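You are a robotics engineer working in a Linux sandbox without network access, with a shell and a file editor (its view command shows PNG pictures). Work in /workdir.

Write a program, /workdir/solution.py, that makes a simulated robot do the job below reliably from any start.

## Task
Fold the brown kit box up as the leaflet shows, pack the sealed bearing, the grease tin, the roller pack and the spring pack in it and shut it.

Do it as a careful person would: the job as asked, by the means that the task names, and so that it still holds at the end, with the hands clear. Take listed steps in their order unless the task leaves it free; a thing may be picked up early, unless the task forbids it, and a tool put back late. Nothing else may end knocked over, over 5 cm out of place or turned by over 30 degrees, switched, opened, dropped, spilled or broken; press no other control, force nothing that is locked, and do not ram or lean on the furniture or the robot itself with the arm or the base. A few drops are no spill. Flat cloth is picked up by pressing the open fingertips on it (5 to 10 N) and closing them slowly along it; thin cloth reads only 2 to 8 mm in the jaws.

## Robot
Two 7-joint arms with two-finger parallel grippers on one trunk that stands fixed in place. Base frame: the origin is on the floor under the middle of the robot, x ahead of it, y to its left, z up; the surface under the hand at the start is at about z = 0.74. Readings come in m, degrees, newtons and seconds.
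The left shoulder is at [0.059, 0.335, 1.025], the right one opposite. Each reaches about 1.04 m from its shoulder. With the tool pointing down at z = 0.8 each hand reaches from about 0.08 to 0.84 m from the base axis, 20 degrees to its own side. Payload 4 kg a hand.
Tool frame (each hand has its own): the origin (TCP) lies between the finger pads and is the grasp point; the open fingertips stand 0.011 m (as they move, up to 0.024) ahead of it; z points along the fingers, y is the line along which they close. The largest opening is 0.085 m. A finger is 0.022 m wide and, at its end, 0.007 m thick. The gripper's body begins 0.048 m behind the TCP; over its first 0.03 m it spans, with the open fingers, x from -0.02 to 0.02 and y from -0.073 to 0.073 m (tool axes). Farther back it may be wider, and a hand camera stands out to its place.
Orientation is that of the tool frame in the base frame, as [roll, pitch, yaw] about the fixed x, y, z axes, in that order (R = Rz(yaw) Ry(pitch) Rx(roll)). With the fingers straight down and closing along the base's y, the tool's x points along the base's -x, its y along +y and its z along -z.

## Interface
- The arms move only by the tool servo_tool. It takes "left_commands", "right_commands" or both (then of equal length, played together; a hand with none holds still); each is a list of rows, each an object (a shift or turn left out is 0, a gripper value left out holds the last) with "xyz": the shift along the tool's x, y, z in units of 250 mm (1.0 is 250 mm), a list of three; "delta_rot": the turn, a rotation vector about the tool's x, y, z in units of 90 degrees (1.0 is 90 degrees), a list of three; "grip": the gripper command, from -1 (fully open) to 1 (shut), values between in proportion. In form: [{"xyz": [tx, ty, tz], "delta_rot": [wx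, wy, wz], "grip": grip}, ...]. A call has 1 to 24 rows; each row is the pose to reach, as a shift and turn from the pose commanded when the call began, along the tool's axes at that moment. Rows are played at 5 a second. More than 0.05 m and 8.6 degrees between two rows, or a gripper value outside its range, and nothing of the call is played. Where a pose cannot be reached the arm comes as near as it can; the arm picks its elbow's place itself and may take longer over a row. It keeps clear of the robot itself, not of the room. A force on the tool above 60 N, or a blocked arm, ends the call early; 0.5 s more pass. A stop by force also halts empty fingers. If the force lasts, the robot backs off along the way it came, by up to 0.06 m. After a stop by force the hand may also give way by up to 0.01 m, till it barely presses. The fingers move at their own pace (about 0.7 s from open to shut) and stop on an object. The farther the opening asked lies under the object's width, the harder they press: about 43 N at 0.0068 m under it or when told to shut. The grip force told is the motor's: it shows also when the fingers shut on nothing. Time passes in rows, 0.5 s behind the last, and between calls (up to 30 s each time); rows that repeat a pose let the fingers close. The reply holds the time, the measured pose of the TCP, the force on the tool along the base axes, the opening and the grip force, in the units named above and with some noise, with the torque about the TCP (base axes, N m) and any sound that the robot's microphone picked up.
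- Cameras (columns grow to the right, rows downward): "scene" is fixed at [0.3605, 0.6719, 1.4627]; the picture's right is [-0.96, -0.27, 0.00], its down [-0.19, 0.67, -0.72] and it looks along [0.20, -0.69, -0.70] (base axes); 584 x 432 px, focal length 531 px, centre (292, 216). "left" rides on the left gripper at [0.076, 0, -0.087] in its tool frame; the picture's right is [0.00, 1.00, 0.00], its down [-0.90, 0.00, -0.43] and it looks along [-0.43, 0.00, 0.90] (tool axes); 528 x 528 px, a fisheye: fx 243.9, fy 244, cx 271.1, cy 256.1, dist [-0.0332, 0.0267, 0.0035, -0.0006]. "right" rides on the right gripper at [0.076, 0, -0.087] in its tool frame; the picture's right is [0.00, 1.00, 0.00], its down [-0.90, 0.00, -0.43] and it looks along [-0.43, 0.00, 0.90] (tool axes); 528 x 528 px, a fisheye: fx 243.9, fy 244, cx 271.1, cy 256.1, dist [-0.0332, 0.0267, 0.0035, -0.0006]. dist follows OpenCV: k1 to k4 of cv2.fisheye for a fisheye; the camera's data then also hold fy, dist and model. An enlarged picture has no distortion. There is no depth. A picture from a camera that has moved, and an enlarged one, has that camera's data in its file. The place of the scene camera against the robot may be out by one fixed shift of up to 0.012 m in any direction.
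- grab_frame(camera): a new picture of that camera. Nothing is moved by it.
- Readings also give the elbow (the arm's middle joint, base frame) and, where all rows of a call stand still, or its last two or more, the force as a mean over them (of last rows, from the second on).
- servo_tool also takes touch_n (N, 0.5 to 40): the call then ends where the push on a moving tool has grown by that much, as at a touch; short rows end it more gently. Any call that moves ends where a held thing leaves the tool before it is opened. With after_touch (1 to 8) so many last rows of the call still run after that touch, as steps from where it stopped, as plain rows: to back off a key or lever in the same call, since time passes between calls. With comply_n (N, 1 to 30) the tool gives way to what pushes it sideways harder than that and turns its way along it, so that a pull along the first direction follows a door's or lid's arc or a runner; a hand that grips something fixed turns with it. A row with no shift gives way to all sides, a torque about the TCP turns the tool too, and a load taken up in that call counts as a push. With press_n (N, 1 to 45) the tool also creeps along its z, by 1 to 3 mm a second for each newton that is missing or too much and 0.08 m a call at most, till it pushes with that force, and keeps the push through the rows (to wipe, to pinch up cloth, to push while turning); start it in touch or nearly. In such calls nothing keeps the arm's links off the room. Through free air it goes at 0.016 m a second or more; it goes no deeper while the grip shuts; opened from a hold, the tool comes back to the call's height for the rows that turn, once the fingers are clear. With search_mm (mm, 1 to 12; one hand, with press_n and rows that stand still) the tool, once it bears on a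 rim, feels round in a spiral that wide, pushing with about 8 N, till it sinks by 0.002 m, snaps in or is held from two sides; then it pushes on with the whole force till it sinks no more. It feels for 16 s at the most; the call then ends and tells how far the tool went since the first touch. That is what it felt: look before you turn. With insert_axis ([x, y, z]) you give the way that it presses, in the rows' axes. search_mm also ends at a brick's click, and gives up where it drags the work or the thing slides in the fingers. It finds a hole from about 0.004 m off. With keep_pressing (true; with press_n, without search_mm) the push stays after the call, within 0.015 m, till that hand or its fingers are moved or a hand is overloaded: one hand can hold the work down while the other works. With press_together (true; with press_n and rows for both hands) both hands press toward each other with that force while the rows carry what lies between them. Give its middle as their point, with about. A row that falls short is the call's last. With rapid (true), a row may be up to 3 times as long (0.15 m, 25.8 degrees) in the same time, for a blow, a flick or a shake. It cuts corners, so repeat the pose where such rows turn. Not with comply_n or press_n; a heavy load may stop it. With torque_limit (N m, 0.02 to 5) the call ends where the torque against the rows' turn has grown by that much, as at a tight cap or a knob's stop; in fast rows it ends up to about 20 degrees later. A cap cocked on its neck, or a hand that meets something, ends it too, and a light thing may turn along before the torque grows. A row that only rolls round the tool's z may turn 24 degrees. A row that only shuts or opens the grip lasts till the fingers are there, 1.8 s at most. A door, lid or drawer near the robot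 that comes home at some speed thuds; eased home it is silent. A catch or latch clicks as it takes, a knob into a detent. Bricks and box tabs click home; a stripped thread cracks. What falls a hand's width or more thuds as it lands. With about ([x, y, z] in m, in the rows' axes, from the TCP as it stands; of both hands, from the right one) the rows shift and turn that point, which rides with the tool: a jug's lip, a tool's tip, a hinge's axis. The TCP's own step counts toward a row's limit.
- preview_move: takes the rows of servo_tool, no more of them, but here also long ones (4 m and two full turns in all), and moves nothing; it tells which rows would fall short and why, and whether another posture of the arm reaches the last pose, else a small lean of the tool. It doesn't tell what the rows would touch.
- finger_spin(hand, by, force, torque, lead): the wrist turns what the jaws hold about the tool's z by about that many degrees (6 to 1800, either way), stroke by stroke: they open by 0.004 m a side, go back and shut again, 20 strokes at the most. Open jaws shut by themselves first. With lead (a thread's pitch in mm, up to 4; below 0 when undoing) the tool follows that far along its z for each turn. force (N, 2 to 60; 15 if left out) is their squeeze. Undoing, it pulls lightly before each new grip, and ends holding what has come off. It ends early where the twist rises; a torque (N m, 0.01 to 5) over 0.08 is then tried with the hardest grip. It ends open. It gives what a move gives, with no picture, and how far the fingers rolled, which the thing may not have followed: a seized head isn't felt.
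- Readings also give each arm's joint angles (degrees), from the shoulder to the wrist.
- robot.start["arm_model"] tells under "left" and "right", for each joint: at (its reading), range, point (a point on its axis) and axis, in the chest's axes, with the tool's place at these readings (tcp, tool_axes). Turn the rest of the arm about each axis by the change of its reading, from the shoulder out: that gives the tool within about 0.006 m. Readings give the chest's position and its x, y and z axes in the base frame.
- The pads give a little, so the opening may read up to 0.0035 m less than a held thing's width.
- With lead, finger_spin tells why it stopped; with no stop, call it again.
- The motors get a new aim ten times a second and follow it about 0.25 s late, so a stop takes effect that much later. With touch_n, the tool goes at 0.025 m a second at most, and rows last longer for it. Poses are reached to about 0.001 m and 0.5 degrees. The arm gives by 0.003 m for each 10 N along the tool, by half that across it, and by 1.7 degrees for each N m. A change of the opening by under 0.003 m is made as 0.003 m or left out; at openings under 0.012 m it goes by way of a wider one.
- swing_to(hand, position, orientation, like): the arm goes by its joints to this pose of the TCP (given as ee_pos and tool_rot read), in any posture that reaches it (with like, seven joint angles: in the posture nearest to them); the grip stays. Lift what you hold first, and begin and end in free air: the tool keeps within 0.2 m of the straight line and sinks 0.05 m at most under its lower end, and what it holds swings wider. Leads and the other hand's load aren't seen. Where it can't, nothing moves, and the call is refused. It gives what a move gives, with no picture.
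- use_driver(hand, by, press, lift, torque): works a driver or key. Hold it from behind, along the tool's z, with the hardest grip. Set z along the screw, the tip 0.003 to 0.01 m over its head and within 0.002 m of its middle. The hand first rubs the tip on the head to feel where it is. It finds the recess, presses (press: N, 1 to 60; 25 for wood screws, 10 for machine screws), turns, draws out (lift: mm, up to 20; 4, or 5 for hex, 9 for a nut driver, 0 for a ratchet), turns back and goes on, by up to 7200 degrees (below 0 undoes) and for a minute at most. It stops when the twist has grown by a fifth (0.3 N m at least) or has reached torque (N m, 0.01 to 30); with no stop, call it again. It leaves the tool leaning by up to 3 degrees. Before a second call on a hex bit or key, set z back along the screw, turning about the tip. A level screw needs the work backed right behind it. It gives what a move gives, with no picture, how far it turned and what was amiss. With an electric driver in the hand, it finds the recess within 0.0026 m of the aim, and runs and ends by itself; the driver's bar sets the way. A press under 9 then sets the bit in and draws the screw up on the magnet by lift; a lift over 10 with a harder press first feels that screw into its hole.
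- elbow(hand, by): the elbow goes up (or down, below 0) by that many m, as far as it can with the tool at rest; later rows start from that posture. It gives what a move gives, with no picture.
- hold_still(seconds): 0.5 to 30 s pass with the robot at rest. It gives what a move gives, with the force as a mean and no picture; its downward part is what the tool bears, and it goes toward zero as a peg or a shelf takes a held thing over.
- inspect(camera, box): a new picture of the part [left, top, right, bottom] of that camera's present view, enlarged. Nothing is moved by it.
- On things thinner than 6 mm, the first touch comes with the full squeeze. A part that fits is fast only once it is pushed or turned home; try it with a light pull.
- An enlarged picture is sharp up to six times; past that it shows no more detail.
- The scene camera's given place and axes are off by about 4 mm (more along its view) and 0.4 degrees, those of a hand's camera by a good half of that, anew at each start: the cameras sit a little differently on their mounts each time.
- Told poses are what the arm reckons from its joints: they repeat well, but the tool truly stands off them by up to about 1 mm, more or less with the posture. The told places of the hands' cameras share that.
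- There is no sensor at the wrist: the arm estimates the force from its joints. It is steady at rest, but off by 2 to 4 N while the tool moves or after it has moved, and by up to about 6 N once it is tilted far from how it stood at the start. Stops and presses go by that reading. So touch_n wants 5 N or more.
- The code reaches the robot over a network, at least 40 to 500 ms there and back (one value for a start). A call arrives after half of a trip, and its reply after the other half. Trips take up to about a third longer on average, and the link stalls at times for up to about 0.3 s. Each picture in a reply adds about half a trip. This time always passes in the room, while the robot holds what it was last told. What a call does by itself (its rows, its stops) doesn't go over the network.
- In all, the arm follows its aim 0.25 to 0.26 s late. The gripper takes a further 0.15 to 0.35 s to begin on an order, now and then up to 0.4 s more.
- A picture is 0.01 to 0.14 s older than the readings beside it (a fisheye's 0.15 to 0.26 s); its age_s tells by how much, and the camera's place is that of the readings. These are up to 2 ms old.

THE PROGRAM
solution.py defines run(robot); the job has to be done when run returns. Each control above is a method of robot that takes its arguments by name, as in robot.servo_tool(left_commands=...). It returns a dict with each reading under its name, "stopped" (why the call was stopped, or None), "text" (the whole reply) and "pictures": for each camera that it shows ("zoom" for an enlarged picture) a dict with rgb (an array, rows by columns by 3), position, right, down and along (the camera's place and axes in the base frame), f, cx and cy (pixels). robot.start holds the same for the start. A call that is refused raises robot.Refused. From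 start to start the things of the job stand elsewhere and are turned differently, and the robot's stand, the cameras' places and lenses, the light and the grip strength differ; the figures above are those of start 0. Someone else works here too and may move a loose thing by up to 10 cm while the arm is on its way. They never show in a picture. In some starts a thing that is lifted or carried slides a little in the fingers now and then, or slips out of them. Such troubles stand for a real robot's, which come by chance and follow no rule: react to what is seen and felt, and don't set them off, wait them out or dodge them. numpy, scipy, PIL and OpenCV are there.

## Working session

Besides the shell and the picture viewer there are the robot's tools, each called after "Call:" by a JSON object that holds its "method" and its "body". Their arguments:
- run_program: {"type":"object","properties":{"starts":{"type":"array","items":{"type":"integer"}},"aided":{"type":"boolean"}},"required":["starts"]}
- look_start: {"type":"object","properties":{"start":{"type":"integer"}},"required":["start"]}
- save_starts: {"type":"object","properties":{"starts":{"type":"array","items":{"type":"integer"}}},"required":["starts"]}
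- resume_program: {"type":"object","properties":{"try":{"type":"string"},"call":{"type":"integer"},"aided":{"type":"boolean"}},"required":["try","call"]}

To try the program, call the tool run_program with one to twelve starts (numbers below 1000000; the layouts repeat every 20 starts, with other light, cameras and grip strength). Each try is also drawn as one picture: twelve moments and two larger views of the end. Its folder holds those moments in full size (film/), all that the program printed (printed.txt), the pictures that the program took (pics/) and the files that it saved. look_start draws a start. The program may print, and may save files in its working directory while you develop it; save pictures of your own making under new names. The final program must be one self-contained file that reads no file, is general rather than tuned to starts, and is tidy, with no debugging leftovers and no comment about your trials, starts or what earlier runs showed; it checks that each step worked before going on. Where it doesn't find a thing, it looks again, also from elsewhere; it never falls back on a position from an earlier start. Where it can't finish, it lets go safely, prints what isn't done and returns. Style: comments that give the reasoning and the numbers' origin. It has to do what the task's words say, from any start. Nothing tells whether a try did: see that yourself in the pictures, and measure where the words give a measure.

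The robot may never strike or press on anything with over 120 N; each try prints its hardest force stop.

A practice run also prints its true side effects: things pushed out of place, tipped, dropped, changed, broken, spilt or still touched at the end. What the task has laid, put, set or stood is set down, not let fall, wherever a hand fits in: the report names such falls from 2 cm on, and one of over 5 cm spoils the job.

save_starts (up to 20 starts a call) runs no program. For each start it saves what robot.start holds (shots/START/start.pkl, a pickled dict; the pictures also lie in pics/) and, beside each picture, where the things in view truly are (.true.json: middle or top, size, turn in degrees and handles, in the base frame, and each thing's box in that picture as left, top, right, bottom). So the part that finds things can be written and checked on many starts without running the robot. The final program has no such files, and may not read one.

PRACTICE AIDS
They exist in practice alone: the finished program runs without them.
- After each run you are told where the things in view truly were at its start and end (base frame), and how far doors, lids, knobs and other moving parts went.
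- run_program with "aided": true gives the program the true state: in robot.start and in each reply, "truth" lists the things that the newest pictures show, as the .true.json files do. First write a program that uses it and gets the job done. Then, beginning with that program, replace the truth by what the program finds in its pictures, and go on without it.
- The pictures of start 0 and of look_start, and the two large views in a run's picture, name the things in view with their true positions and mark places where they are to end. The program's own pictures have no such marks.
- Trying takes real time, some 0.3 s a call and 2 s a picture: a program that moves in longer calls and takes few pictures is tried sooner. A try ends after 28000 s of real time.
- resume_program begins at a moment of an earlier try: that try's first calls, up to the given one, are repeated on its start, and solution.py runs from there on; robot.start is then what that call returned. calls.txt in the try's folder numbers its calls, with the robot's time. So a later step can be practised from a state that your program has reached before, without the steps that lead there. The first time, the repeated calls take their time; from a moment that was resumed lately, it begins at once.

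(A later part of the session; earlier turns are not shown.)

Call:
{"method": "run_program", "body": {"starts": [40,21,43,24,65,26,68,30,71,32,75,36], "aided": true}}

```text
start 40: the program ran to its end; ended at 1075 s after 530 calls; force stops 0; side effects: none; picture: runs/073_start40/film.png
truly, at the start (base frame, m): brown kit box middle [0.552, 0.05, 0.741], turned -169.0 degrees; sealed bearing middle [0.453, 0.289, 0.749], turned -17.0 degrees; brown kit box inside top [0.553, 0.048, 0.743], turned -169.0 degrees; grease tin middle [0.546, 0.297, 0.75], turned 57.0 degrees; roller pack middle [0.511, -0.364, 0.751], turned 86.0 degrees; spring pack middle [0.629, -0.353, 0.751], turned -95.0 degrees; brown kit box right lid wing middle [0.502, -0.185, 0.741], turned to 0.0 degrees (shut 90.0, open 0.0); brown kit box lid middle [0.595, -0.163, 0.741], turned to 0.0 degrees (shut 90.0, open 0.0); brown kit box right back ear middle [0.47, -0.08, 0.741], turned to 0.0 degrees (shut 90.0, open 0.0); brown kit box lid flap middle [0.615, -0.263, 0.741], turned to 0.0 degrees (shut 90.0, open 0.0); brown kit box back wall middle [0.574, -0.059, 0.741], turned to -0.0 degrees (shut 90.0, open 0.0); brown kit box left lid wing middle [0.69, -0.148, 0.741], turned to 0.0 degrees (shut 90.0, open 0.0); brown kit box right front ear middle [0.426, 0.139, 0.741], turned to -0.0 degrees (shut 90.0, open 0.0); brown kit box wall top middle [0.525, 0.186, 0.741], turned to -0.0 degrees (shut 90.0, open 0.0); brown kit box inner wall middle [0.52, 0.213, 0.741], turned to 0.0 degrees (shut 90.0, open 0.0); brown kit box front wall middle [0.531, 0.159, 0.741], turned to -0.0 degrees (shut 90.0, open 0.0)
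truly, at the end (base frame, m): brown kit box inside top [0.529, 0.062, 0.743], turned -175.0 degrees; brown kit box wall top middle [0.522, 0.147, 0.791], turned to 90.0 degrees (shut 90.0, open 0.0); brown kit box front wall middle [0.521, 0.15, 0.766], turned to 89.4 degrees (shut 90.0, open 0.0); brown kit box lid flap middle [0.522, 0.14, 0.767], turned to 89.8 degrees (shut 90.0, open 0.0); brown kit box inner wall middle [0.522, 0.143, 0.766], turned to 89.2 degrees (shut 90.0, open 0.0); brown kit box lid middle [0.529, 0.059, 0.789], turned to 90.5 degrees (shut 90.0, open 0.0); brown kit box right lid wing middle [0.451, 0.055, 0.77], turned to 87.8 degrees (shut 90.0, open 0.0); brown kit box right side middle [0.447, 0.057, 0.766], turned to 89.4 degrees (shut 90.0, open 0.0); brown kit box back wall middle [0.536, -0.023, 0.766], turned to 90.6 degrees (shut 90.0, open 0.0); brown kit box left lid wing middle [0.606, 0.068, 0.77], turned to 87.8 degrees (shut 90.0, open 0.0); brown kit box left side middle [0.61, 0.07, 0.766], turned to 89.4 degrees (shut 90.0, open 0.0); yellow plug middle [0.469, -0.452, 0.747], turned -90.0 degrees
truly, parts that move: brown kit box right lid wing turns from 90 (shut) to 0 (open) degrees: 0 at the start, -0.1 to 101.2 on the way, 87.8 at the end; brown kit box lid turns from 90 (shut) to 0 (open) degrees: 0 at the start, -1.3 to 90.5 on the way, 90.5 at the end; brown kit box right back ear turns from 90 (shut) to 0 (open) degrees: 0 at the start, -0.1 to 170.1 on the way, 95.5 at the end; brown kit box lid flap turns from 90 (shut) to 0 (open) degrees: 0 at the start, -1 to 115 on the way, 89.8 at the end; brown kit box back wall turns from 90 (shut) to 0 (open) degrees: -0 at the start, -0.2 to 90.7 on the way, 90.6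 at the end; brown kit box left lid wing turns from 90 (shut) to 0 (open) degrees: 0 at the start, 0 to 99.1 on the way, 87.8 at the end; brown kit box right front ear turns from 90 (shut) to 0 (open) degrees: -0 at the start, -0 to 169.8 on the way, 89.6 at the end; brown kit box wall top turns from 90 (shut) to 0 (open) degrees: -0 at the start, -0 to 98.5 on the way, 90 at the end
The box is folded, packed and shut.

start 21: the program ran to its end; ended at 1142 s after 534 calls; force stops 0; side effects: none; picture: runs/073_start21/film.png
truly, at the start (base frame, m): brown kit box middle [0.585, -0.049, 0.741], turned 168.0 degrees; sealed bearing middle [0.492, 0.238, 0.749], turned 2.0 degrees; brown kit box inside top [0.585, -0.05, 0.743], turned 168.0 degrees; grease tin middle [0.656, 0.216, 0.75], turned 49.0 degrees; roller pack middle [0.62, -0.423, 0.751], turned -109.0 degrees; spring pack middle [0.711, -0.353, 0.751], turned 76.0 degrees; brown kit box right lid wing middle [0.444, -0.243, 0.741], turned to 0.0 degrees (shut 90.0, open 0.0); brown kit box lid middle [0.538, -0.261, 0.741], turned to 0.0 degrees (shut 90.0, open 0.0); brown kit box lid flap middle [0.516, -0.36, 0.741], turned to 0.0 degrees (shut 90.0, open 0.0); brown kit box right back ear middle [0.458, -0.134, 0.741], turned to 0.0 degrees (shut 90.0, open 0.0); brown kit box back wall middle [0.561, -0.157, 0.741], turned to -0.0 degrees (shut 90.0, open 0.0); brown kit box left lid wing middle [0.631, -0.285, 0.741], turned to 0.0 degrees (shut 90.0, open 0.0); brown kit box right front ear middle [0.506, 0.084, 0.741], turned to -0.0 degrees (shut 90.0, open 0.0); brown kit box inner wall middle [0.621, 0.114, 0.741], turned to 0.0 degrees (shut 90.0, open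 0.0); brown kit box left back ear middle [0.665, -0.18, 0.741], turned to 0.0 degrees (shut 90.0, open 0.0); brown kit box wall top middle [0.615, 0.087, 0.741], turned to -0.0 degrees (shut 90.0, open 0.0)
truly, at the end (base frame, m): brown kit box inside top [0.51, -0.04, 0.743], turned 179.0 degrees; brown kit box wall top middle [0.511, 0.045, 0.791], turned to 89.5 degrees (shut 90.0, open 0.0); brown kit box lid flap middle [0.511, 0.038, 0.77], turned to 89.3 degrees (shut 90.0, open 0.0); brown kit box right front ear middle [0.459, 0.046, 0.766], turned to 89.6 degrees (shut 90.0, open 0.0); brown kit box front wall middle [0.511, 0.049, 0.766], turned to 89.4 degrees (shut 90.0, open 0.0); brown kit box inner wall middle [0.511, 0.042, 0.766], turned to 89.7 degrees (shut 90.0, open 0.0); brown kit box lid middle [0.51, -0.043, 0.79], turned to 90.8 degrees (shut 90.0, open 0.0); brown kit box right lid wing middle [0.432, -0.039, 0.771], turned to 87.7 degrees (shut 90.0, open 0.0); brown kit box right side middle [0.428, -0.037, 0.766], turned to 89.2 degrees (shut 90.0, open 0.0); brown kit box back wall middle [0.508, -0.125, 0.766], turned to 89.5 degrees (shut 90.0, open 0.0); brown kit box left lid wing middle [0.587, -0.042, 0.771], turned to 87.7 degrees (shut 90.0, open 0.0); brown kit box left side middle [0.592, -0.039, 0.766], turned to 89.2 degrees (shut 90.0, open 0.0); brown kit box left back ear middle [0.563, -0.119, 0.766], turned to 96.1 degrees (shut 90.0, open 0.0); yellow plug middle [0.469, -0.502, 0.747], turned -90.0 degrees; yellow plug middle [0.469, -0.548, 0.747], turned -90.0 degrees; box leaflet middle [0.88, -0.047, 0.873], turned -91.0 degrees
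truly, parts that move: brown kit box right lid wing turns from 90 (shut) to 0 (open) degrees: 0 at the start, 0 to 100.1 on the way, 87.7 at the end; brown kit box lid turns from 90 (shut) to 0 (open) degrees: 0 at the start, -1.4 to 90.8 on the way, 90.8 at the end; brown kit box lid flap turns from 90 (shut) to 0 (open) degrees: 0 at the start, -0.6 to 105.5 on the way, 89.3 at the end; brown kit box right back ear turns from 90 (shut) to 0 (open) degrees: 0 at the start, -0.1 to 172 on the way, 95.9 at the end; brown kit box back wall turns from 90 (shut) to 0 (open) degrees: -0 at the start, -0 to 90.7 on the way, 89.5 at the end; brown kit box left lid wing turns from 90 (shut) to 0 (open) degrees: 0 at the start, 0 to 102.3 on the way, 87.7 at the end; brown kit box right front ear turns from 90 (shut) to 0 (open) degrees: -0 at the start, -0 to 169.3 on the way, 89.6 at the end; brown kit box inner wall turns from 90 (shut) to 0 (open) degrees: 0 at the start, 0 to 109.3 on the way, 89.7 at the end
The box is folded, packed and shut.

start 43: the program ran to its end; ended at 1017 s after 523 calls; force stops 0; side effects: none; picture: runs/073_start43/film.png
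truly, at the start (base frame, m): brown kit box middle [0.568, 0.016, 0.741], turned 152.0 degrees; sealed bearing middle [0.702, 0.244, 0.749], turned 133.0 degrees; brown kit box inside top [0.567, 0.014, 0.743], turned 152.0 degrees; grease tin middle [0.433, 0.254, 0.75], turned -131.0 degrees; roller pack middle [0.466, -0.343, 0.751], turned -97.0 degrees; spring pack middle [0.612, -0.391, 0.751], turned 43.0 degrees; brown kit box lid middle [0.466, -0.176, 0.741], turned to 0.0 degrees (shut 90.0, open 0.0); brown kit box right lid wing middle [0.38, -0.134, 0.741], turned to 0.0 degrees (shut 90.0, open 0.0); brown kit box lid flap middle [0.418, -0.266, 0.741], turned to 0.0 degrees (shut 90.0, open 0.0); brown kit box right front ear middle [0.527, 0.165, 0.741], turned to -0.0 degrees (shut 90.0, open 0.0); brown kit box back wall middle [0.516, -0.082, 0.741], turned to -0.0 degrees (shut 90.0, open 0.0); brown kit box left lid wing middle [0.549, -0.224, 0.741], turned to 0.0 degrees (shut 90.0, open 0.0); brown kit box right back ear middle [0.422, -0.032, 0.741], turned to 0.0 degrees (shut 90.0, open 0.0); brown kit box right side middle [0.474, 0.066, 0.741], turned to 0.0 degrees (shut 90.0, open 0.0); brown kit box left back ear middle [0.609, -0.132, 0.741], turned to 0.0 degrees (shut 90.0, open 0.0); brown kit box front wall middle [0.62, 0.114, 0.741], turned to -0.0 degrees (shut 90.0, open 0.0)
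truly, at the end (base frame, m): brown kit box inside top [0.544, 0.02, 0.743], turned 177.0 degrees; brown kit box wall top middle [0.548, 0.105, 0.791], turned to 89.9 degrees (shut 90.0, open 0.0); brown kit box right front ear middle [0.496, 0.107, 0.766], turned to 89.6 degrees (shut 90.0, open 0.0); brown kit box lid flap middle [0.548, 0.097, 0.769], turned to 86.9 degrees (shut 90.0, open 0.0); brown kit box front wall middle [0.548, 0.108, 0.766], turned to 89.4 degrees (shut 90.0, open 0.0); brown kit box inner wall middle [0.548, 0.101, 0.766], turned to 89.3 degrees (shut 90.0, open 0.0); brown kit box lid middle [0.544, 0.014, 0.79], turned to 92.8 degrees (shut 90.0, open 0.0); brown kit box right lid wing middle [0.466, 0.021, 0.771], turned to 87.7 degrees (shut 90.0, open 0.0); brown kit box right side middle [0.462, 0.025, 0.766], turned to 89.3 degrees (shut 90.0, open 0.0); brown kit box back wall middle [0.54, -0.066, 0.766], turned to 87.7 degrees (shut 90.0, open 0.0); brown kit box left lid wing middle [0.622, 0.014, 0.771], turned to 87.7 degrees (shut 90.0, open 0.0); brown kit box left side middle [0.626, 0.018, 0.766], turned to 89.3 degrees (shut 90.0, open 0.0); yellow plug middle [0.419, -0.452, 0.747], turned -90.0 degrees; box leaflet middle [0.901, 0.052, 0.873], turned -84.0 degrees; yellow lead middle [0.572, -0.452, 0.743]; yellow plug middle [0.419, -0.498, 0.747], turned -90.0 degrees
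truly, parts that move: brown kit box lid turns from 90 (shut) to 0 (open) degrees: 0 at the start, -1.2 to 92.8 on the way, 92.8 at the end; brown kit box right lid wing turns from 90 (shut) to 0 (open) degrees: 0 at the start, 0 to 101.1 on the way, 87.7 at the end; brown kit box lid flap turns from 90 (shut) to 0 (open) degrees: 0 at the start, -0.5 to 103.9 on the way, 86.9 at the end; brown kit box right front ear turns from 90 (shut) to 0 (open) degrees: -0 at the start, -0 to 172 on the way, 89.6 at the end; brown kit box back wall turns from 90 (shut) to 0 (open) degrees: -0 at the start, -0.1 to 90.7 on the way, 87.7 at the end; brown kit box left lid wing turns from 90 (shut) to 0 (open) degrees: 0 at the start, 0 to 99.1 on the way, 87.7 at the end; brown kit box right back ear turns from 90 (shut) to 0 (open) degrees: 0 at the start, -0.1 to 172 on the way, 90.8 at the end; brown kit box right side turns from 90 (shut) to 0 (open) degrees: 0 at the start, 0 to 134.1 on the way, 89.3 at the end
The box is folded, packed and shut.

start 24: the program ran to its end; ended at 305 s after 163 calls; force stops 0; side effects: none; picture: runs/073_start24/film.png
truly, at the start (base frame, m): brown kit box middle [0.534, 0.189, 0.741], turned 180.0 degrees; sealed bearing middle [0.307, 0.395, 0.749], turned 117.0 degrees; brown kit box inside top [0.534, 0.188, 0.743], turned 180.0 degrees; grease tin middle [0.489, 0.473, 0.75], turned 3.0 degrees; roller pack middle [0.32, -0.149, 0.751], turned -150.0 degrees; spring pack middle [0.554, -0.24, 0.751], turned -163.0 degrees; brown kit box right lid wing middle [0.437, -0.031, 0.741], turned to 0.0 degrees (shut 90.0, open 0.0); brown kit box right back ear middle [0.428, 0.079, 0.741], turned to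 0.0 degrees (shut 90.0, open 0.0); brown kit box inner wall middle [0.535, 0.356, 0.741], turned to 0.0 degrees (shut 90.0, open 0.0); brown kit box wall top middle [0.535, 0.329, 0.741], turned to -0.0 degrees (shut 90.0, open 0.0); brown kit box lid middle [0.533, -0.028, 0.741], turned to 0.0 degrees (shut 90.0, open 0.0); brown kit box front wall middle [0.535, 0.301, 0.741], turned to -0.0 degrees (shut 90.0, open 0.0); brown kit box right front ear middle [0.429, 0.302, 0.741], turned to -0.0 degrees (shut 90.0, open 0.0); brown kit box lid flap middle [0.533, -0.129, 0.741], turned to 0.0 degrees (shut 90.0, open 0.0); brown kit box back wall middle [0.534, 0.078, 0.741], turned to -0.0 degrees (shut 90.0, open 0.0); brown kit box left front ear middle [0.641, 0.301, 0.741], turned to -0.0 degrees (shut 90.0, open 0.0)
truly, at the end (base frame, m): brown kit box middle [0.534, 0.19, 0.741], turned 180.0 degrees; sealed bearing middle [0.307, 0.395, 0.749], turned 117.0 degrees; brown kit box inside top [0.534, 0.188, 0.743], turned 180.0 degrees; grease tin middle [0.489, 0.473, 0.75], turned 3.0 degrees; roller pack middle [0.32, -0.149, 0.751], turned -150.0 degrees; spring pack middle [0.676, -0.297, 0.751], turned -162.0 degrees; brown kit box front wall middle [0.535, 0.301, 0.742], turned to 0.0 degrees (shut 90.0, open 0.0); brown kit box wall top middle [0.535, 0.329, 0.742], turned to -0.0 degrees (shut 90.0, open 0.0); brown kit box right back ear middle [0.428, 0.079, 0.742], turned to 0.1 degrees (shut 90.0, open 0.0); brown kit box inner wall middle [0.535, 0.356, 0.742], turned to -0.0 degrees (shut 90.0, open 0.0); brown kit box right front ear middle [0.429, 0.303, 0.742], turned to 0.0 degrees (shut 90.0, open 0.0); brown kit box right lid wing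 middle [0.437, -0.031, 0.742], turned to -0.0 degrees (shut 90.0, open 0.0); brown kit box left front ear middle [0.641, 0.301, 0.742], turned to 0.0 degrees (shut 90.0, open 0.0); brown kit box back wall middle [0.534, 0.078, 0.742], turned to 0.0 degrees (shut 90.0, open 0.0); brown kit box right side middle [0.428, 0.19, 0.742], turned to 0.2 degrees (shut 90.0, open 0.0); brown kit box lid middle [0.533, -0.028, 0.742], turned to -0.1 degrees (shut 90.0, open 0.0)
truly, parts that move: brown kit box right lid wing turns from 90 (shut) to 0 (open) degrees: 0 at the start, 0 to 0 on the way, -0 at the end; brown kit box right back ear turns from 90 (shut) to 0 (open) degrees: 0 at the start, 0 to 0.1 on the way, 0.1 at the end; brown kit box inner wall turns from 90 (shut) to 0 (open) degrees: 0 at the start, 0 to 0 on the way, -0 at the end; brown kit box wall top turns from 90 (shut) to 0 (open) degrees: -0 at the start, -0 to -0 on the way, -0 at the end; brown kit box lid turns from 90 (shut) to 0 (open) degrees: 0 at the start, -0.1 to 0 on the way, -0.1 at the end; brown kit box front wall turns from 90 (shut) to 0 (open) degrees: -0 at the start, -0 to -0 on the way, 0 at the end; brown kit box right front ear turns from 90 (shut) to 0 (open) degrees: -0 at the start, -0 to -0 on the way, 0 at the end; brown kit box lid flap turns from 90 (shut) to 0 (open) degrees: 0 at the start, 0 to 0 on the way, 0 at the end
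Not done: the near side is not up

start 65: the program ran to its end; ended at 1280 s after 560 calls; force stops 0; side effects: none; picture: runs/073_start65/film.png
truly, at the start (base frame, m): brown kit box middle [0.583, 0.026, 0.741], turned -158.0 degrees; sealed bearing middle [0.504, 0.393, 0.749], turned 113.0 degrees; brown kit box inside top [0.584, 0.025, 0.743], turned -158.0 degrees; grease tin middle [0.6, 0.381, 0.75], turned 48.0 degrees; roller pack middle [0.469, -0.178, 0.751], turned 18.0 degrees; spring pack middle [0.465, -0.28, 0.751], turned 31.0 degrees; brown kit box inner wall middle [0.52, 0.181, 0.741], turned to 0.0 degrees (shut 90.0, open 0.0); brown kit box right lid wing middle [0.578, -0.214, 0.741], turned to 0.0 degrees (shut 90.0, open 0.0); brown kit box wall top middle [0.53, 0.155, 0.741], turned to -0.0 degrees (shut 90.0, open 0.0); brown kit box right back ear middle [0.527, -0.116, 0.741], turned to 0.0 degrees (shut 90.0, open 0.0); brown kit box front wall middle [0.541, 0.129, 0.741], turned to -0.0 degrees (shut 90.0, open 0.0); yellow plug middle [0.469, -0.352, 0.747], turned -90.0 degrees; brown kit box right front ear middle [0.442, 0.09, 0.741], turned to -0.0 degrees (shut 90.0, open 0.0); brown kit box lid middle [0.665, -0.175, 0.741], turned to 0.0 degrees (shut 90.0, open 0.0); brown kit box left front ear middle [0.639, 0.171, 0.741], turned to -0.0 degrees (shut 90.0, open 0.0); brown kit box back wall middle [0.625, -0.077, 0.741], turned to -0.0 degrees (shut 90.0, open 0.0)
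truly, at the end (base frame, m): brown kit box middle [0.552, 0.05, 0.741], turned -178.0 degrees; brown kit box inside top [0.552, 0.048, 0.743], turned -178.0 degrees; brown kit box wall top middle [0.55, 0.133, 0.791], turned to 87.3 degrees (shut 90.0, open 0.0); brown kit box right front ear middle [0.498, 0.132, 0.766], turned to 89.6 degrees (shut 90.0, open 0.0); brown kit box front wall middle [0.55, 0.137, 0.766], turned to 89.4 degrees (shut 90.0, open 0.0); brown kit box lid flap middle [0.55, 0.125, 0.769], turned to 87.4 degrees (shut 90.0, open 0.0); brown kit box inner wall middle [0.55, 0.129, 0.767], turned to 91.9 degrees (shut 90.0, open 0.0); brown kit box lid middle [0.553, 0.043, 0.79], turned to 92.4 degrees (shut 90.0, open 0.0); brown kit box right lid wing middle [0.475, 0.044, 0.77], turned to 87.7 degrees (shut 90.0, open 0.0); brown kit box right side middle [0.471, 0.048, 0.766], turned to 89.3 degrees (shut 90.0, open 0.0); brown kit box back wall middle [0.555, -0.038, 0.766], turned to 88.2 degrees (shut 90.0, open 0.0); brown kit box left lid wing middle [0.63, 0.048, 0.771], turned to 87.7 degrees (shut 90.0, open 0.0); brown kit box left side middle [0.634, 0.052, 0.766], turned to 89.3 degrees (shut 90.0, open 0.0); yellow plug middle [0.469, -0.352, 0.747], turned -90.0 degrees; yellow plug middle [0.469, -0.398, 0.747], turned -90.0 degrees; yellow lead middle [0.622, -0.352, 0.743]
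truly, parts that move: brown kit box inner wall turns from 90 (shut) to 0 (open) degrees: 0 at the start, 0 to 103.8 on the way, 91.9 at the end; brown kit box right lid wing turns from 90 (shut) to 0 (open) degrees: 0 at the start, 0 to 101.6 on the way, 87.7 at the end; brown kit box wall top turns from 90 (shut) to 0 (open) degrees: -0 at the start, -0 to 98.5 on the way, 87.3 at the end; brown kit box right back ear turns from 90 (shut) to 0 (open) degrees: 0 at the start, -0.1 to 168.7 on the way, 94.9 at the end; brown kit box front wall turns from 90 (shut) to 0 (open) degrees: -0 at the start, -0 to 97.6 on the way, 89.4 at the end; brown kit box right front ear turns from 90 (shut) to 0 (open) degrees: -0 at the start, -0 to 172 on the way, 89.6 at the end; brown kit box lid turns from 90 (shut) to 0 (open) degrees: 0 at the start, -1.3 to 92.4 on the way, 92.4 at the end; brown kit box left front ear turns from 90 (shut) to 0 (open) degrees: -0 at the start, -0 to 172 on the way, 89.6 at the end
The box is folded, packed and shut.

start 26: the program ran to its end; ended at 1143 s after 523 calls; force stops 0; side effects: none; picture: runs/073_start26/film.png
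truly, at the start (base frame, m): brown kit box middle [0.527, 0.156, 0.741], turned 164.0 degrees; sealed bearing middle [0.448, 0.379, 0.749], turned 118.0 degrees; brown kit box inside top [0.526, 0.154, 0.743], turned 164.0 degrees; grease tin middle [0.733, 0.276, 0.75], turned -156.0 degrees; roller pack middle [0.476, -0.294, 0.751], turned 5.0 degrees; spring pack middle [0.422, -0.21, 0.751], turned -53.0 degrees; brown kit box right front ear middle [0.456, 0.293, 0.741], turned to -0.0 degrees (shut 90.0, open 0.0); brown kit box wall top middle [0.565, 0.289, 0.741], turned to -0.0 degrees (shut 90.0, open 0.0); brown kit box front wall middle [0.557, 0.263, 0.741], turned to -0.0 degrees (shut 90.0, open 0.0); brown kit box inner wall middle [0.573, 0.316, 0.741], turned to 0.0 degrees (shut 90.0, open 0.0); brown kit box right side middle [0.425, 0.185, 0.741], turned to 0.0 degrees (shut 90.0, open 0.0); brown kit box left front ear middle [0.66, 0.235, 0.741], turned to -0.0 degrees (shut 90.0, open 0.0); brown kit box lid middle [0.467, -0.053, 0.741], turned to 0.0 degrees (shut 90.0, open 0.0); brown kit box left side middle [0.629, 0.126, 0.741], turned to 0.0 degrees (shut 90.0, open 0.0); brown kit box lid flap middle [0.439, -0.151, 0.741], turned to 0.0 degrees (shut 90.0, open 0.0); brown kit box right lid wing middle [0.374, -0.03, 0.741], turned to 0.0 degrees (shut 90.0, open 0.0)
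truly, at the end (base frame, m): brown kit box inside top [0.506, 0.134, 0.743], turned 179.0 degrees; brown kit box wall top middle [0.507, 0.219, 0.791], turned to 89.9 degrees (shut 90.0, open 0.0); brown kit box front wall middle [0.508, 0.223, 0.766], turned to 89.4 degrees (shut 90.0, open 0.0); brown kit box lid flap middle [0.507, 0.211, 0.768], turned to 87.3 degrees (shut 90.0, open 0.0); brown kit box inner wall middle [0.507, 0.216, 0.766], turned to 89.2 degrees (shut 90.0, open 0.0); brown kit box lid middle [0.506, 0.129, 0.789], turned to 92.6 degrees (shut 90.0, open 0.0); brown kit box right lid wing middle [0.429, 0.133, 0.77], turned to 87.8 degrees (shut 90.0, open 0.0); brown kit box right side middle [0.425, 0.137, 0.766], turned to 89.3 degrees (shut 90.0, open 0.0); brown kit box back wall middle [0.505, 0.048, 0.766], turned to 88.2 degrees (shut 90.0, open 0.0); brown kit box left lid wing middle [0.584, 0.131, 0.77], turned to 87.7 degrees (shut 90.0, open 0.0); brown kit box left side middle [0.588, 0.135, 0.766], turned to 89.3 degrees (shut 90.0, open 0.0); yellow plug middle [0.419, -0.352, 0.747], turned -90.0 degrees; yellow plug middle [0.419, -0.398, 0.747], turned -90.0 degrees; yellow lead middle [0.572, -0.352, 0.743]
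truly, parts that move: brown kit box right front ear turns from 90 (shut) to 0 (open) degrees: -0 at the start, -0.8 to 172 on the way, 89.6 at the end; brown kit box wall top turns from 90 (shut) to 0 (open) degrees: -0 at the start, -0 to 98.7 on the way, 89.9 at the end; brown kit box front wall turns from 90 (shut) to 0 (open) degrees: -0 at the start, -0 to 97.6 on the way, 89.4 at the end; brown kit box inner wall turns from 90 (shut) to 0 (open) degrees: 0 at the start, 0 to 104 on the way, 89.2 at the end; brown kit box right side turns from 90 (shut) to 0 (open) degrees: 0 at the start, 0 to 134.6 on the way, 89.3 at the end; brown kit box left front ear turns from 90 (shut) to 0 (open) degrees: -0 at the start, -0.1 to 169.3 on the way, 89.6 at the end; brown kit box lid turns from 90 (shut) to 0 (open) degrees: 0 at the start, -1.3 to 92.6 on the way, 92.6 at the end; brown kit box left side turns from 90 (shut) to 0 (open) degrees: 0 at the start, 0 to 133.9 on the way, 89.3 at the end
The box is folded, packed and shut.

start 68: the program ran to its end; ended at 1035 s after 544 calls; force stops 0; side effects: none; picture: runs/073_start68/film.png
truly, at the start (base frame, m): brown kit box middle [0.586, 0.17, 0.741], turned 168.0 degrees; sealed bearing middle [0.491, 0.392, 0.749], turned 53.0 degrees; brown kit box inside top [0.586, 0.168, 0.743], turned 168.0 degrees; grease tin middle [0.763, 0.349, 0.75], turned 43.0 degrees; roller pack middle [0.446, -0.204, 0.751], turned -106.0 degrees; spring pack middle [0.774, -0.242, 0.751], turned -151.0 degrees; brown kit box right front ear middle [0.507, 0.302, 0.741], turned to -0.0 degrees (shut 90.0, open 0.0); brown kit box front wall middle [0.61, 0.278, 0.741], turned to -0.0 degrees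 (shut 90.0, open 0.0); brown kit box right side middle [0.483, 0.192, 0.741], turned to 0.0 degrees (shut 90.0, open 0.0); brown kit box wall top middle [0.616, 0.306, 0.741], turned to -0.0 degrees (shut 90.0, open 0.0); brown kit box inner wall middle [0.622, 0.333, 0.741], turned to 0.0 degrees (shut 90.0, open 0.0); brown kit box right lid wing middle [0.446, -0.025, 0.741], turned to 0.0 degrees (shut 90.0, open 0.0); brown kit box lid flap middle [0.519, -0.142, 0.741], turned to 0.0 degrees (shut 90.0, open 0.0); brown kit box lid middle [0.54, -0.043, 0.741], turned to 0.0 degrees (shut 90.0, open 0.0); brown kit box left front ear middle [0.714, 0.257, 0.741], turned to -0.0 degrees (shut 90.0, open 0.0); brown kit box right back ear middle [0.459, 0.084, 0.741], turned to 0.0 degrees (shut 90.0, open 0.0)
truly, at the end (base frame, m): brown kit box inside top [0.548, 0.109, 0.743], turned 173.0 degrees; brown kit box wall top middle [0.558, 0.194, 0.791], turned to 86.3 degrees (shut 90.0, open 0.0); brown kit box lid flap middle [0.557, 0.187, 0.769], turned to 89.6 degrees (shut 90.0, open 0.0); brown kit box right front ear middle [0.506, 0.2, 0.766], turned to 89.6 degrees (shut 90.0, open 0.0); brown kit box front wall middle [0.559, 0.197, 0.766], turned to 89.4 degrees (shut 90.0, open 0.0); brown kit box inner wall middle [0.558, 0.19, 0.767], turned to 92.9 degrees (shut 90.0, open 0.0); brown kit box lid middle [0.547, 0.106, 0.79], turned to 90.6 degrees (shut 90.0, open 0.0); brown kit box right lid wing middle [0.47, 0.119, 0.771], turned to 87.7 degrees (shut 90.0, open 0.0); brown kit box right side middle [0.467, 0.121, 0.766], turned to 89.2 degrees (shut 90.0, open 0.0); brown kit box back wall middle [0.537, 0.025, 0.766], turned to 89.8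 degrees (shut 90.0, open 0.0); brown kit box left lid wing middle [0.625, 0.1, 0.771], turned to 87.7 degrees (shut 90.0, open 0.0); brown kit box left side middle [0.629, 0.101, 0.766], turned to 89.2 degrees (shut 90.0, open 0.0); brown kit box left back ear middle [0.592, 0.024, 0.766], turned to 95.4 degrees (shut 90.0, open 0.0); yellow plug middle [0.469, -0.352, 0.747], turned -90.0 degrees; yellow plug middle [0.469, -0.398, 0.747], turned -90.0 degrees; box leaflet middle [0.935, 0.082, 0.873], turned -96.0 degrees
truly, parts that move: brown kit box right front ear turns from 90 (shut) to 0 (open) degrees: -0 at the start, -0 to 170.3 on the way, 89.6 at the end; brown kit box front wall turns from 90 (shut) to 0 (open) degrees: -0 at the start, -0 to 98 on the way, 89.4 at the end; brown kit box right side turns from 90 (shut) to 0 (open) degrees: 0 at the start, 0 to 133.2 on the way, 89.2 at the end; brown kit box wall top turns from 90 (shut) to 0 (open) degrees: -0 at the start, -0 to 98.8 on the way, 86.3 at the end; brown kit box inner wall turns from 90 (shut) to 0 (open) degrees: 0 at the start, 0 to 103.6 on the way, 92.9 at the end; brown kit box right lid wing turns from 90 (shut) to 0 (open) degrees: 0 at the start, 0 to 101.2 on the way, 87.7 at the end; brown kit box lid flap turns from 90 (shut) to 0 (open) degrees: 0 at the start, -0.5 to 104 on the way, 89.6 at the end; brown kit box lid turns from 90 (shut) to 0 (open) degrees: 0 at the start, -1.2 to 90.6 on the way, 90.6 at the end
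The box is folded, packed and shut.

start 30: the program ran to its end; ended at 1090 s after 502 calls; force stops 0; side effects: none; picture: runs/073_start30/film.png
truly, at the start (base frame, m): brown kit box middle [0.488, 0.03, 0.741], turned -170.0 degrees; sealed bearing middle [0.623, 0.344, 0.749], turned -6.0 degrees; brown kit box inside top [0.489, 0.029, 0.743], turned -170.0 degrees; grease tin middle [0.513, 0.323, 0.75], turned -162.0 degrees; roller pack middle [0.538, -0.351, 0.751], turned 155.0 degrees; spring pack middle [0.738, -0.27, 0.751], turned -7.0 degrees; brown kit box lid middle [0.527, -0.183, 0.741], turned to 0.0 degrees (shut 90.0, open 0.0); brown kit box right lid wing middle [0.433, -0.204, 0.741], turned to 0.0 degrees (shut 90.0, open 0.0); brown kit box lid flap middle [0.545, -0.283, 0.741], turned to 0.0 degrees (shut 90.0, open 0.0); brown kit box left lid wing middle [0.622, -0.17, 0.741], turned to 0.0 degrees (shut 90.0, open 0.0); brown kit box back wall middle [0.508, -0.079, 0.741], turned to -0.0 degrees (shut 90.0, open 0.0); brown kit box right back ear middle [0.404, -0.097, 0.741], turned to 0.0 degrees (shut 90.0, open 0.0); brown kit box inner wall middle [0.459, 0.194, 0.741], turned to 0.0 degrees (shut 90.0, open 0.0); brown kit box left back ear middle [0.612, -0.06, 0.741], turned to 0.0 degrees (shut 90.0, open 0.0); brown kit box wall top middle [0.464, 0.167, 0.741], turned to -0.0 degrees (shut 90.0, open 0.0); brown kit box front wall middle [0.469, 0.14, 0.741], turned to -0.0 degrees (shut 90.0, open 0.0)
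truly, at the end (base frame, m): brown kit box inside top [0.488, 0.018, 0.743], turned 180.0 degrees; brown kit box wall top middle [0.488, 0.104, 0.791], turned to 89.9 degrees (shut 90.0, open 0.0); brown kit box right front ear middle [0.436, 0.104, 0.766], turned to 89.6 degrees (shut 90.0, open 0.0); brown kit box lid flap middle [0.488, 0.096, 0.769], turned to 87.4 degrees (shut 90.0, open 0.0); brown kit box front wall middle [0.488, 0.107, 0.766], turned to 89.4 degrees (shut 90.0, open 0.0); brown kit box inner wall middle [0.488, 0.1, 0.766], turned to 89.3 degrees (shut 90.0, open 0.0); brown kit box lid middle [0.488, 0.014, 0.79], turned to 92.4 degrees (shut 90.0, open 0.0); brown kit box right lid wing middle [0.41, 0.017, 0.771], turned to 87.7 degrees (shut 90.0, open 0.0); brown kit box right side middle [0.406, 0.021, 0.766], turned to 89.3 degrees (shut 90.0, open 0.0); brown kit box back wall middle [0.487, -0.067, 0.766], turned to 88.2 degrees (shut 90.0, open 0.0); brown kit box left lid wing middle [0.566, 0.016, 0.771], turned to 87.7 degrees (shut 90.0, open 0.0); brown kit box left side middle [0.57, 0.02, 0.766], turned to 89.3 degrees (shut 90.0, open 0.0); brown kit box left back ear middle [0.542, -0.061, 0.766], turned to 94.6 degrees (shut 90.0, open 0.0); yellow plug middle [0.419, -0.402, 0.747], turned -90.0 degrees; yellow plug middle [0.419, -0.448, 0.747], turned -90.0 degrees; yellow lead middle [0.572, -0.402, 0.743]
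truly, parts that move: brown kit box lid turns from 90 (shut) to 0 (open) degrees: 0 at the start, -2.4 to 92.4 on the way, 92.4 at the end; brown kit box right lid wing turns from 90 (shut) to 0 (open) degrees: 0 at the start, 0 to 101 on the way, 87.7 at the end; brown kit box lid flap turns from 90 (shut) to 0 (open) degrees: 0 at the start, -0.6 to 104.1 on the way, 87.4 at the end; brown kit box left lid wing turns from 90 (shut) to 0 (open) degrees: 0 at the start, 0 to 98.5 on the way, 87.7 at the end; brown kit box back wall turns from 90 (shut) to 0 (open) degrees: -0 at the start, -0.2 to 90.7 on the way, 88.2 at the end; brown kit box right back ear turns from 90 (shut) to 0 (open) degrees: 0 at the start, 0 to 172 on the way, 94.6 at the end; brown kit box inner wall turns from 90 (shut) to 0 (open) degrees: 0 at the start, 0 to 109 on the way, 89.3 at the end; brown kit box left back ear turns from 90 (shut) to 0 (open) degrees: 0 at the start, -0.1 to 171.1 on the way, 94.6 at the end
The box is folded, packed and shut.

start 71: the program ran to its end; ended at 1243 s after 560 calls; force stops 0; side effects: none; picture: runs/073_start71/film.png
truly, at the start (base frame, m): brown kit box middle [0.484, -0.01, 0.741], turned -163.0 degrees; sealed bearing middle [0.497, 0.286, 0.749], turned 129.0 degrees; brown kit box inside top [0.484, -0.012, 0.743], turned -163.0 degrees; grease tin middle [0.735, 0.178, 0.75], turned -115.0 degrees; roller pack middle [0.653, -0.383, 0.751], turned -25.0 degrees; spring pack middle [0.449, -0.369, 0.751], turned -48.0 degrees; brown kit box lid flap middle [0.578, -0.314, 0.741], turned to 0.0 degrees (shut 90.0, open 0.0); yellow lead middle [0.572, -0.452, 0.743]; brown kit box lid middle [0.548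, -0.218, 0.741], turned to 0.0 degrees (shut 90.0, open 0.0); brown kit box right lid wing middle [0.457, -0.249, 0.741], turned to 0.0 degrees (shut 90.0, open 0.0); yellow lead middle [0.572, -0.498, 0.743]; yellow plug middle [0.419, -0.452, 0.747], turned -90.0 degrees; brown kit box left front ear middle [0.552, 0.129, 0.741], turned to -0.0 degrees (shut 90.0, open 0.0); brown kit box inner wall middle [0.434, 0.149, 0.741], turned to 0.0 degrees (shut 90.0, open 0.0); yellow plug middle [0.419, -0.498, 0.747], turned -90.0 degrees; brown kit box wall top middle [0.443, 0.123, 0.741], turned to -0.0 degrees (shut 90.0, open 0.0)
truly, at the end (base frame, m): brown kit box inside top [0.468, 0.008, 0.743], turned -170.0 degrees; brown kit box wall top middle [0.453, 0.092, 0.791], turned to 88.9 degrees (shut 90.0, open 0.0); brown kit box front wall middle [0.452, 0.095, 0.766], turned to 89.4 degrees (shut 90.0, open 0.0); brown kit box lid flap middle [0.454, 0.084, 0.768], turned to 88.3 degrees (shut 90.0, open 0.0); brown kit box inner wall middle [0.453, 0.088, 0.766], turned to 90.3 degrees (shut 90.0, open 0.0); brown kit box lid middle [0.468, 0.004, 0.789], turned to 91.7 degrees (shut 90.0, open 0.0); brown kit box right lid wing middle [0.391, -0.007, 0.77], turned to 87.7 degrees (shut 90.0, open 0.0); brown kit box right side middle [0.387, -0.005, 0.766], turned to 89.3 degrees (shut 90.0, open 0.0); brown kit box back wall middle [0.482, -0.076, 0.766], turned to 89.0 degrees (shut 90.0, open 0.0); brown kit box left lid wing middle [0.544, 0.02, 0.77], turned to 87.7 degrees (shut 90.0, open 0.0); brown kit box left side middle [0.548, 0.024, 0.766], turned to 89.3 degrees (shut 90.0, open 0.0); yellow plug middle [0.419, -0.452, 0.747], turned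 -90.0 degrees; yellow plug middle [0.419, -0.498, 0.747], turned -90.0 degrees; yellow lead middle [0.572, -0.452, 0.743]; yellow plug middle [0.419, -0.544, 0.747], turned -90.0 degrees; yellow lead middle [0.572, -0.498, 0.743]
truly, parts that move: brown kit box lid flap turns from 90 (shut) to 0 (open) degrees: 0 at the start, -0.2 to 104.2 on the way, 88.3 at the end; brown kit box lid turns from 90 (shut) to 0 (open) degrees: 0 at the start, -1.3 to 91.7 on the way, 91.7 at the end; brown kit box right lid wing turns from 90 (shut) to 0 (open) degrees: 0 at the start, 0 to 101.4 on the way, 87.7 at the end; brown kit box left front ear turns from 90 (shut) to 0 (open) degrees: -0 at the start, -0 to 168.8 on the way, 89.6 at the end; brown kit box inner wall turns from 90 (shut) to 0 (open) degrees: 0 at the start, 0 to 106 on the way, 90.3 at the end; brown kit box wall top turns from 90 (shut) to 0 (open) degrees: -0 at the start, -0 to 98.6 on the way, 88.9 at the end; brown kit box front wall turns from 90 (shut) to 0 (open) degrees: -0 at the start, -0 to 97.6 on the way, 89.4 at the end; brown kit box right back ear turns from 90 (shut) to 0 (open) degrees: 0 at the start, -0.4 to 169.2 on the way, 95.6 at the end
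The box is folded, packed and shut.

start 32: the program ran to its end; ended at 1036 s after 532 calls; force stops 0; side effects: none; picture: runs/073_start32/film.png
truly, at the start (base frame, m): brown kit box middle [0.552, 0.03, 0.741], turned 155.0 degrees; sealed bearing middle [0.473, 0.267, 0.749], turned 137.0 degrees; brown kit box inside top [0.552, 0.029, 0.743], turned 155.0 degrees; grease tin middle [0.758, 0.261, 0.75], turned -174.0 degrees; roller pack middle [0.729, -0.277, 0.751], turned -158.0 degrees; spring pack middle [0.676, -0.356, 0.751], turned 103.0 degrees; brown kit box right front ear middle [0.503, 0.177, 0.741], turned to -0.0 degrees (shut 90.0, open 0.0); brown kit box front wall middle [0.599, 0.132, 0.741], turned to -0.0 degrees (shut 90.0, open 0.0); brown kit box wall top middle [0.611, 0.157, 0.741], turned to -0.0 degrees (shut 90.0, open 0.0); brown kit box inner wall middle [0.622, 0.182, 0.741], turned to -0.0 degrees (shut 90.0, open 0.0); brown kit box right side middle [0.456, 0.075, 0.741], turned to 0.0 degrees (shut 90.0, open 0.0); brown kit box left lid wing middle [0.547, -0.21, 0.741], turned to 0.0 degrees (shut 90.0, open 0.0); brown kit box lid flap middle [0.419, -0.259, 0.741], turned to 0.0 degrees (shut 90.0, open 0.0); brown kit box lid middle [0.461, -0.167, 0.741], turned to -0.0 degrees (shut 90.0, open 0.0); brown kit box left front ear middle [0.696, 0.088, 0.741], turned to -0.0 degrees (shut 90.0, open 0.0); yellow plug middle [0.469, -0.452, 0.747], turned -90.0 degrees
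truly, at the end (base frame, m): brown kit box middle [0.523, 0.056, 0.741], turned 180.0 degrees; brown kit box inside top [0.523, 0.054, 0.743], turned 180.0 degrees; brown kit box wall top middle [0.523, 0.14, 0.791], turned to 89.0 degrees (shut 90.0, open 0.0); brown kit box right front ear middle [0.47, 0.14, 0.766], turned to 89.6 degrees (shut 90.0, open 0.0); brown kit box lid flap middle [0.523, 0.132, 0.769], turned to 88.5 degrees (shut 90.0, open 0.0); brown kit box front wall middle [0.523, 0.143, 0.766], turned to 89.4 degrees (shut 90.0, open 0.0); brown kit box inner wall middle [0.523, 0.136, 0.766], turned to 90.1 degrees (shut 90.0, open 0.0); brown kit box lid middle [0.523, 0.05, 0.79], turned to 91.5 degrees (shut 90.0, open 0.0); brown kit box right lid wing middle [0.445, 0.054, 0.771], turned to 87.7 degrees (shut 90.0, open 0.0); brown kit box right side middle [0.441, 0.056, 0.766], turned to 89.2 degrees (shut 90.0, open 0.0); brown kit box back wall middle [0.523, -0.031, 0.766], turned to 89.0 degrees (shut 90.0, open 0.0); brown kit box left lid wing middle [0.6, 0.053, 0.771], turned to 87.7 degrees (shut 90.0, open 0.0); brown kit box left side middle [0.605, 0.056, 0.766], turned to 89.2 degrees (shut 90.0, open 0.0); yellow plug middle [0.469, -0.452, 0.747], turned -90.0 degrees
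truly, parts that move: brown kit box right front ear turns from 90 (shut) to 0 (open) degrees: -0 at the start, -0 to 172 on the way, 89.6 at the end; brown kit box front wall turns from 90 (shut) to 0 (open) degrees: -0 at the start, -0 to 98.3 on the way, 89.4 at the end; brown kit box wall top turns from 90 (shut) to 0 (open) degrees: -0 at the start, -0 to 98.7 on the way, 89 at the end; brown kit box inner wall turns from 90 (shut) to 0 (open) degrees: -0 at the start, -0 to 110.1 on the way, 90.1 at the end; brown kit box right side turns from 90 (shut) to 0 (open) degrees: 0 at the start, 0 to 133.6 on the way, 89.2 at the end; brown kit box left lid wing turns from 90 (shut) to 0 (open) degrees: 0 at the start, 0 to 101.1 on the way, 87.7 at the end; brown kit box lid flap turns from 90 (shut) to 0 (open) degrees: 0 at the start, -1.6 to 105.1 on the way, 88.5 at the end; brown kit box lid turns from 90 (shut) to 0 (open) degrees: -0 at the start, -0.1 to 91.5 on the way, 91.5 at the end
The box is folded, packed and shut.

start 75: the program ran to its end; ended at 964 s after 499 calls; force stops 0; side effects: none; picture: runs/073_start75/film.png
truly, at the start (base frame, m): brown kit box middle [0.559, 0.0, 0.741], turned 166.0 degrees; sealed bearing middle [0.514, 0.284, 0.749], turned -166.0 degrees; brown kit box inside top [0.559, -0.002, 0.743], turned 166.0 degrees; grease tin middle [0.795, 0.276, 0.75], turned -34.0 degrees; roller pack middle [0.765, -0.266, 0.751], turned -55.0 degrees; spring pack middle [0.684, -0.292, 0.751], turned -14.0 degrees; brown kit box right front ear middle [0.483, 0.134, 0.741], turned to -0.0 degrees (shut 90.0, open 0.0); brown kit box lid middle [0.508, -0.211, 0.741], turned to 0.0 degrees (shut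 90.0, open 0.0); brown kit box back wall middle [0.533, -0.108, 0.741], turned to -0.0 degrees (shut 90.0, open 0.0); brown kit box inner wall middle [0.599, 0.162, 0.741], turned to 0.0 degrees (shut 90.0, open 0.0); brown kit box wall top middle [0.592, 0.135, 0.741], turned to -0.0 degrees (shut 90.0, open 0.0); brown kit box right lid wing middle [0.414, -0.192, 0.741], turned to 0.0 degrees (shut 90.0, open 0.0); brown kit box left lid wing middle [0.601, -0.237, 0.741], turned to 0.0 degrees (shut 90.0, open 0.0); brown kit box right back ear middle [0.43, -0.083, 0.741], turned to 0.0 degrees (shut 90.0, open 0.0); brown kit box left back ear middle [0.636, -0.133, 0.741], turned to 0.0 degrees (shut 90.0, open 0.0); brown kit box front wall middle [0.586, 0.108, 0.741], turned to -0.0 degrees (shut 90.0, open 0.0)
truly, at the end (base frame, m): brown kit box inside top [0.491, -0.009, 0.743], turned 180.0 degrees; brown kit box wall top middle [0.491, 0.076, 0.79], turned to 91.6 degrees (shut 90.0, open 0.0); brown kit box right front ear middle [0.438, 0.076, 0.766], turned to 89.6 degrees (shut 90.0, open 0.0); brown kit box lid flap middle [0.491, 0.068, 0.769], turned to 87.7 degrees (shut 90.0, open 0.0); brown kit box front wall middle [0.491, 0.079, 0.766], turned to 89.4 degrees (shut 90.0, open 0.0); brown kit box inner wall middle [0.491, 0.072, 0.766], turned to 87.6 degrees (shut 90.0, open 0.0); brown kit box lid middle [0.491, -0.014, 0.79], turned to 92.2 degrees (shut 90.0, open 0.0); brown kit box right lid wing middle [0.413, -0.011, 0.771], turned to 87.7 degrees (shut 90.0, open 0.0); brown kit box right side middle [0.409, -0.007, 0.766], turned to 89.3 degrees (shut 90.0, open 0.0); brown kit box back wall middle [0.491, -0.095, 0.766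], turned to 88.4 degrees (shut 90.0, open 0.0); brown kit box left lid wing middle [0.569, -0.011, 0.771], turned to 87.7 degrees (shut 90.0, open 0.0); brown kit box left side middle [0.573, -0.008, 0.766], turned to 89.3 degrees (shut 90.0, open 0.0); yellow plug middle [0.469, -0.452, 0.747], turned -90.0 degrees; yellow plug middle [0.469, -0.498, 0.747], turned -90.0 degrees; yellow lead middle [0.622, -0.452, 0.743]
truly, parts that move: brown kit box right front ear turns from 90 (shut) to 0 (open) degrees: -0 at the start, -0 to 172 on the way, 89.6 at the end; brown kit box lid turns from 90 (shut) to 0 (open) degrees: 0 at the start, -1.3 to 92.2 on the way, 92.2 at the end; brown kit box back wall turns from 90 (shut) to 0 (open) degrees: -0 at the start, -0 to 90.7 on the way, 88.4 at the end; brown kit box inner wall turns from 90 (shut) to 0 (open) degrees: 0 at the start, 0 to 103.1 on the way, 87.6 at the end; brown kit box wall top turns from 90 (shut) to 0 (open) degrees: -0 at the start, -0 to 98.7 on the way, 91.6 at the end; brown kit box right lid wing turns from 90 (shut) to 0 (open) degrees: 0 at the start, -0.1 to 102.9 on the way, 87.7 at the end; brown kit box left lid wing turns from 90 (shut) to 0 (open) degrees: 0 at the start, 0 to 99.1 on the way, 87.7 at the end; brown kit box right back ear turns from 90 (shut) to 0 (open) degrees: 0 at the start, -0.1 to 169.4 on the way, 89.5 at the end
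The box is folded, packed and shut.

start 36: the program ran to its end; ended at 983 s after 489 calls; force stops 0; side effects: none; picture: runs/073_start36/film.png
truly, at the start (base frame, m): brown kit box middle [0.545, -0.032, 0.741], turned -152.0 degrees; sealed bearing middle [0.429, 0.268, 0.749], turned 156.0 degrees; brown kit box inside top [0.546, -0.033, 0.743], turned -152.0 degrees; grease tin middle [0.701, 0.253, 0.75], turned 26.0 degrees; roller pack middle [0.44, -0.363, 0.751], turned 117.0 degrees; spring pack middle [0.579, -0.398, 0.751], turned -73.0 degrees; brown kit box inner wall middle [0.466, 0.115, 0.741], turned to 0.0 degrees (shut 90.0, open 0.0); brown kit box wall top middle [0.479, 0.091, 0.741], turned to -0.0 degrees (shut 90.0, open 0.0); brown kit box left front ear middle [0.585, 0.118, 0.741], turned to -0.0 degrees (shut 90.0, open 0.0); brown kit box front wall middle [0.492, 0.066, 0.741], turned to -0.0 degrees (shut 90.0, open 0.0); brown kit box right back ear middle [0.505, -0.179, 0.741], turned to 0.0 degrees (shut 90.0, open 0.0); brown kit box right lid wing middle [0.566, -0.271, 0.741], turned to 0.0 degrees (shut 90.0, open 0.0); brown kit box back wall middle [0.598, -0.129, 0.741], turned to -0.0 degrees (shut 90.0, open 0.0); brown kit box right side middle [0.452, -0.082, 0.741], turned to 0.0 degrees (shut 90.0, open 0.0); brown kit box lid middle [0.649, -0.223, 0.741], turned to 0.0 degrees (shut 90.0, open 0.0); brown kit box right front ear middle [0.398, 0.017, 0.741], turned to -0.0 degrees (shut 90.0, open 0.0)
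truly, at the end (base frame, m): brown kit box inside top [0.544, 0.05, 0.743], turned -179.0 degrees; brown kit box wall top middle [0.542, 0.135, 0.791], turned to 89.7 degrees (shut 90.0, open 0.0); brown kit box lid flap middle [0.542, 0.127, 0.77], turned to 89.0 degrees (shut 90.0, open 0.0); brown kit box right front ear middle [0.49, 0.134, 0.766], turned to 89.6 degrees (shut 90.0, open 0.0); brown kit box front wall middle [0.542, 0.138, 0.766], turned to 89.4 degrees (shut 90.0, open 0.0); brown kit box inner wall middle [0.542, 0.131, 0.766], turned to 89.4 degrees (shut 90.0, open 0.0); brown kit box lid middle [0.544, 0.046, 0.79], turned to 91.0 degrees (shut 90.0, open 0.0); brown kit box right lid wing middle [0.466, 0.047, 0.771], turned to 87.7 degrees (shut 90.0, open 0.0); brown kit box right side middle [0.462, 0.05, 0.766], turned to 89.2 degrees (shut 90.0, open 0.0); brown kit box back wall middle [0.546, -0.036, 0.766], turned to 89.3 degrees (shut 90.0, open 0.0); brown kit box left lid wing middle [0.622, 0.051, 0.771], turned to 87.7 degrees (shut 90.0, open 0.0); brown kit box left side middle [0.626, 0.053, 0.766], turned to 89.2 degrees (shut 90.0, open 0.0); yellow plug middle [0.419, -0.452, 0.747], turned -90.0 degrees; yellow lead middle [0.572, -0.452, 0.743]; yellow plug middle [0.419, -0.498, 0.747], turned -90.0 degrees
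truly, parts that move: brown kit box inner wall turns from 90 (shut) to 0 (open) degrees: 0 at the start, 0 to 108.7 on the way, 89.4 at the end; brown kit box wall top turns from 90 (shut) to 0 (open) degrees: -0 at the start, -0 to 98.7 on the way, 89.7 at the end; brown kit box left front ear turns from 90 (shut) to 0 (open) degrees: -0 at the start, -0 to 172 on the way, 89.6 at the end; brown kit box front wall turns from 90 (shut) to 0 (open) degrees: -0 at the start, -0 to 98.1 on the way, 89.4 at the end; brown kit box right back ear turns from 90 (shut) to 0 (open) degrees: 0 at the start, 0 to 169.2 on the way, 90.8 at the end; brown kit box right lid wing turns from 90 (shut) to 0 (open) degrees: 0 at the start, 0 to 103.2 on the way, 87.7 at the end; brown kit box back wall turns from 90 (shut) to 0 (open) degrees: -0 at the start, -0.1 to 90.7 on the way, 89.3 at the end; brown kit box right side turns from 90 (shut) to 0 (open) degrees: 0 at the start, 0 to 132.7 on the way, 89.2 at the end
The box is folded, packed and shut.
```

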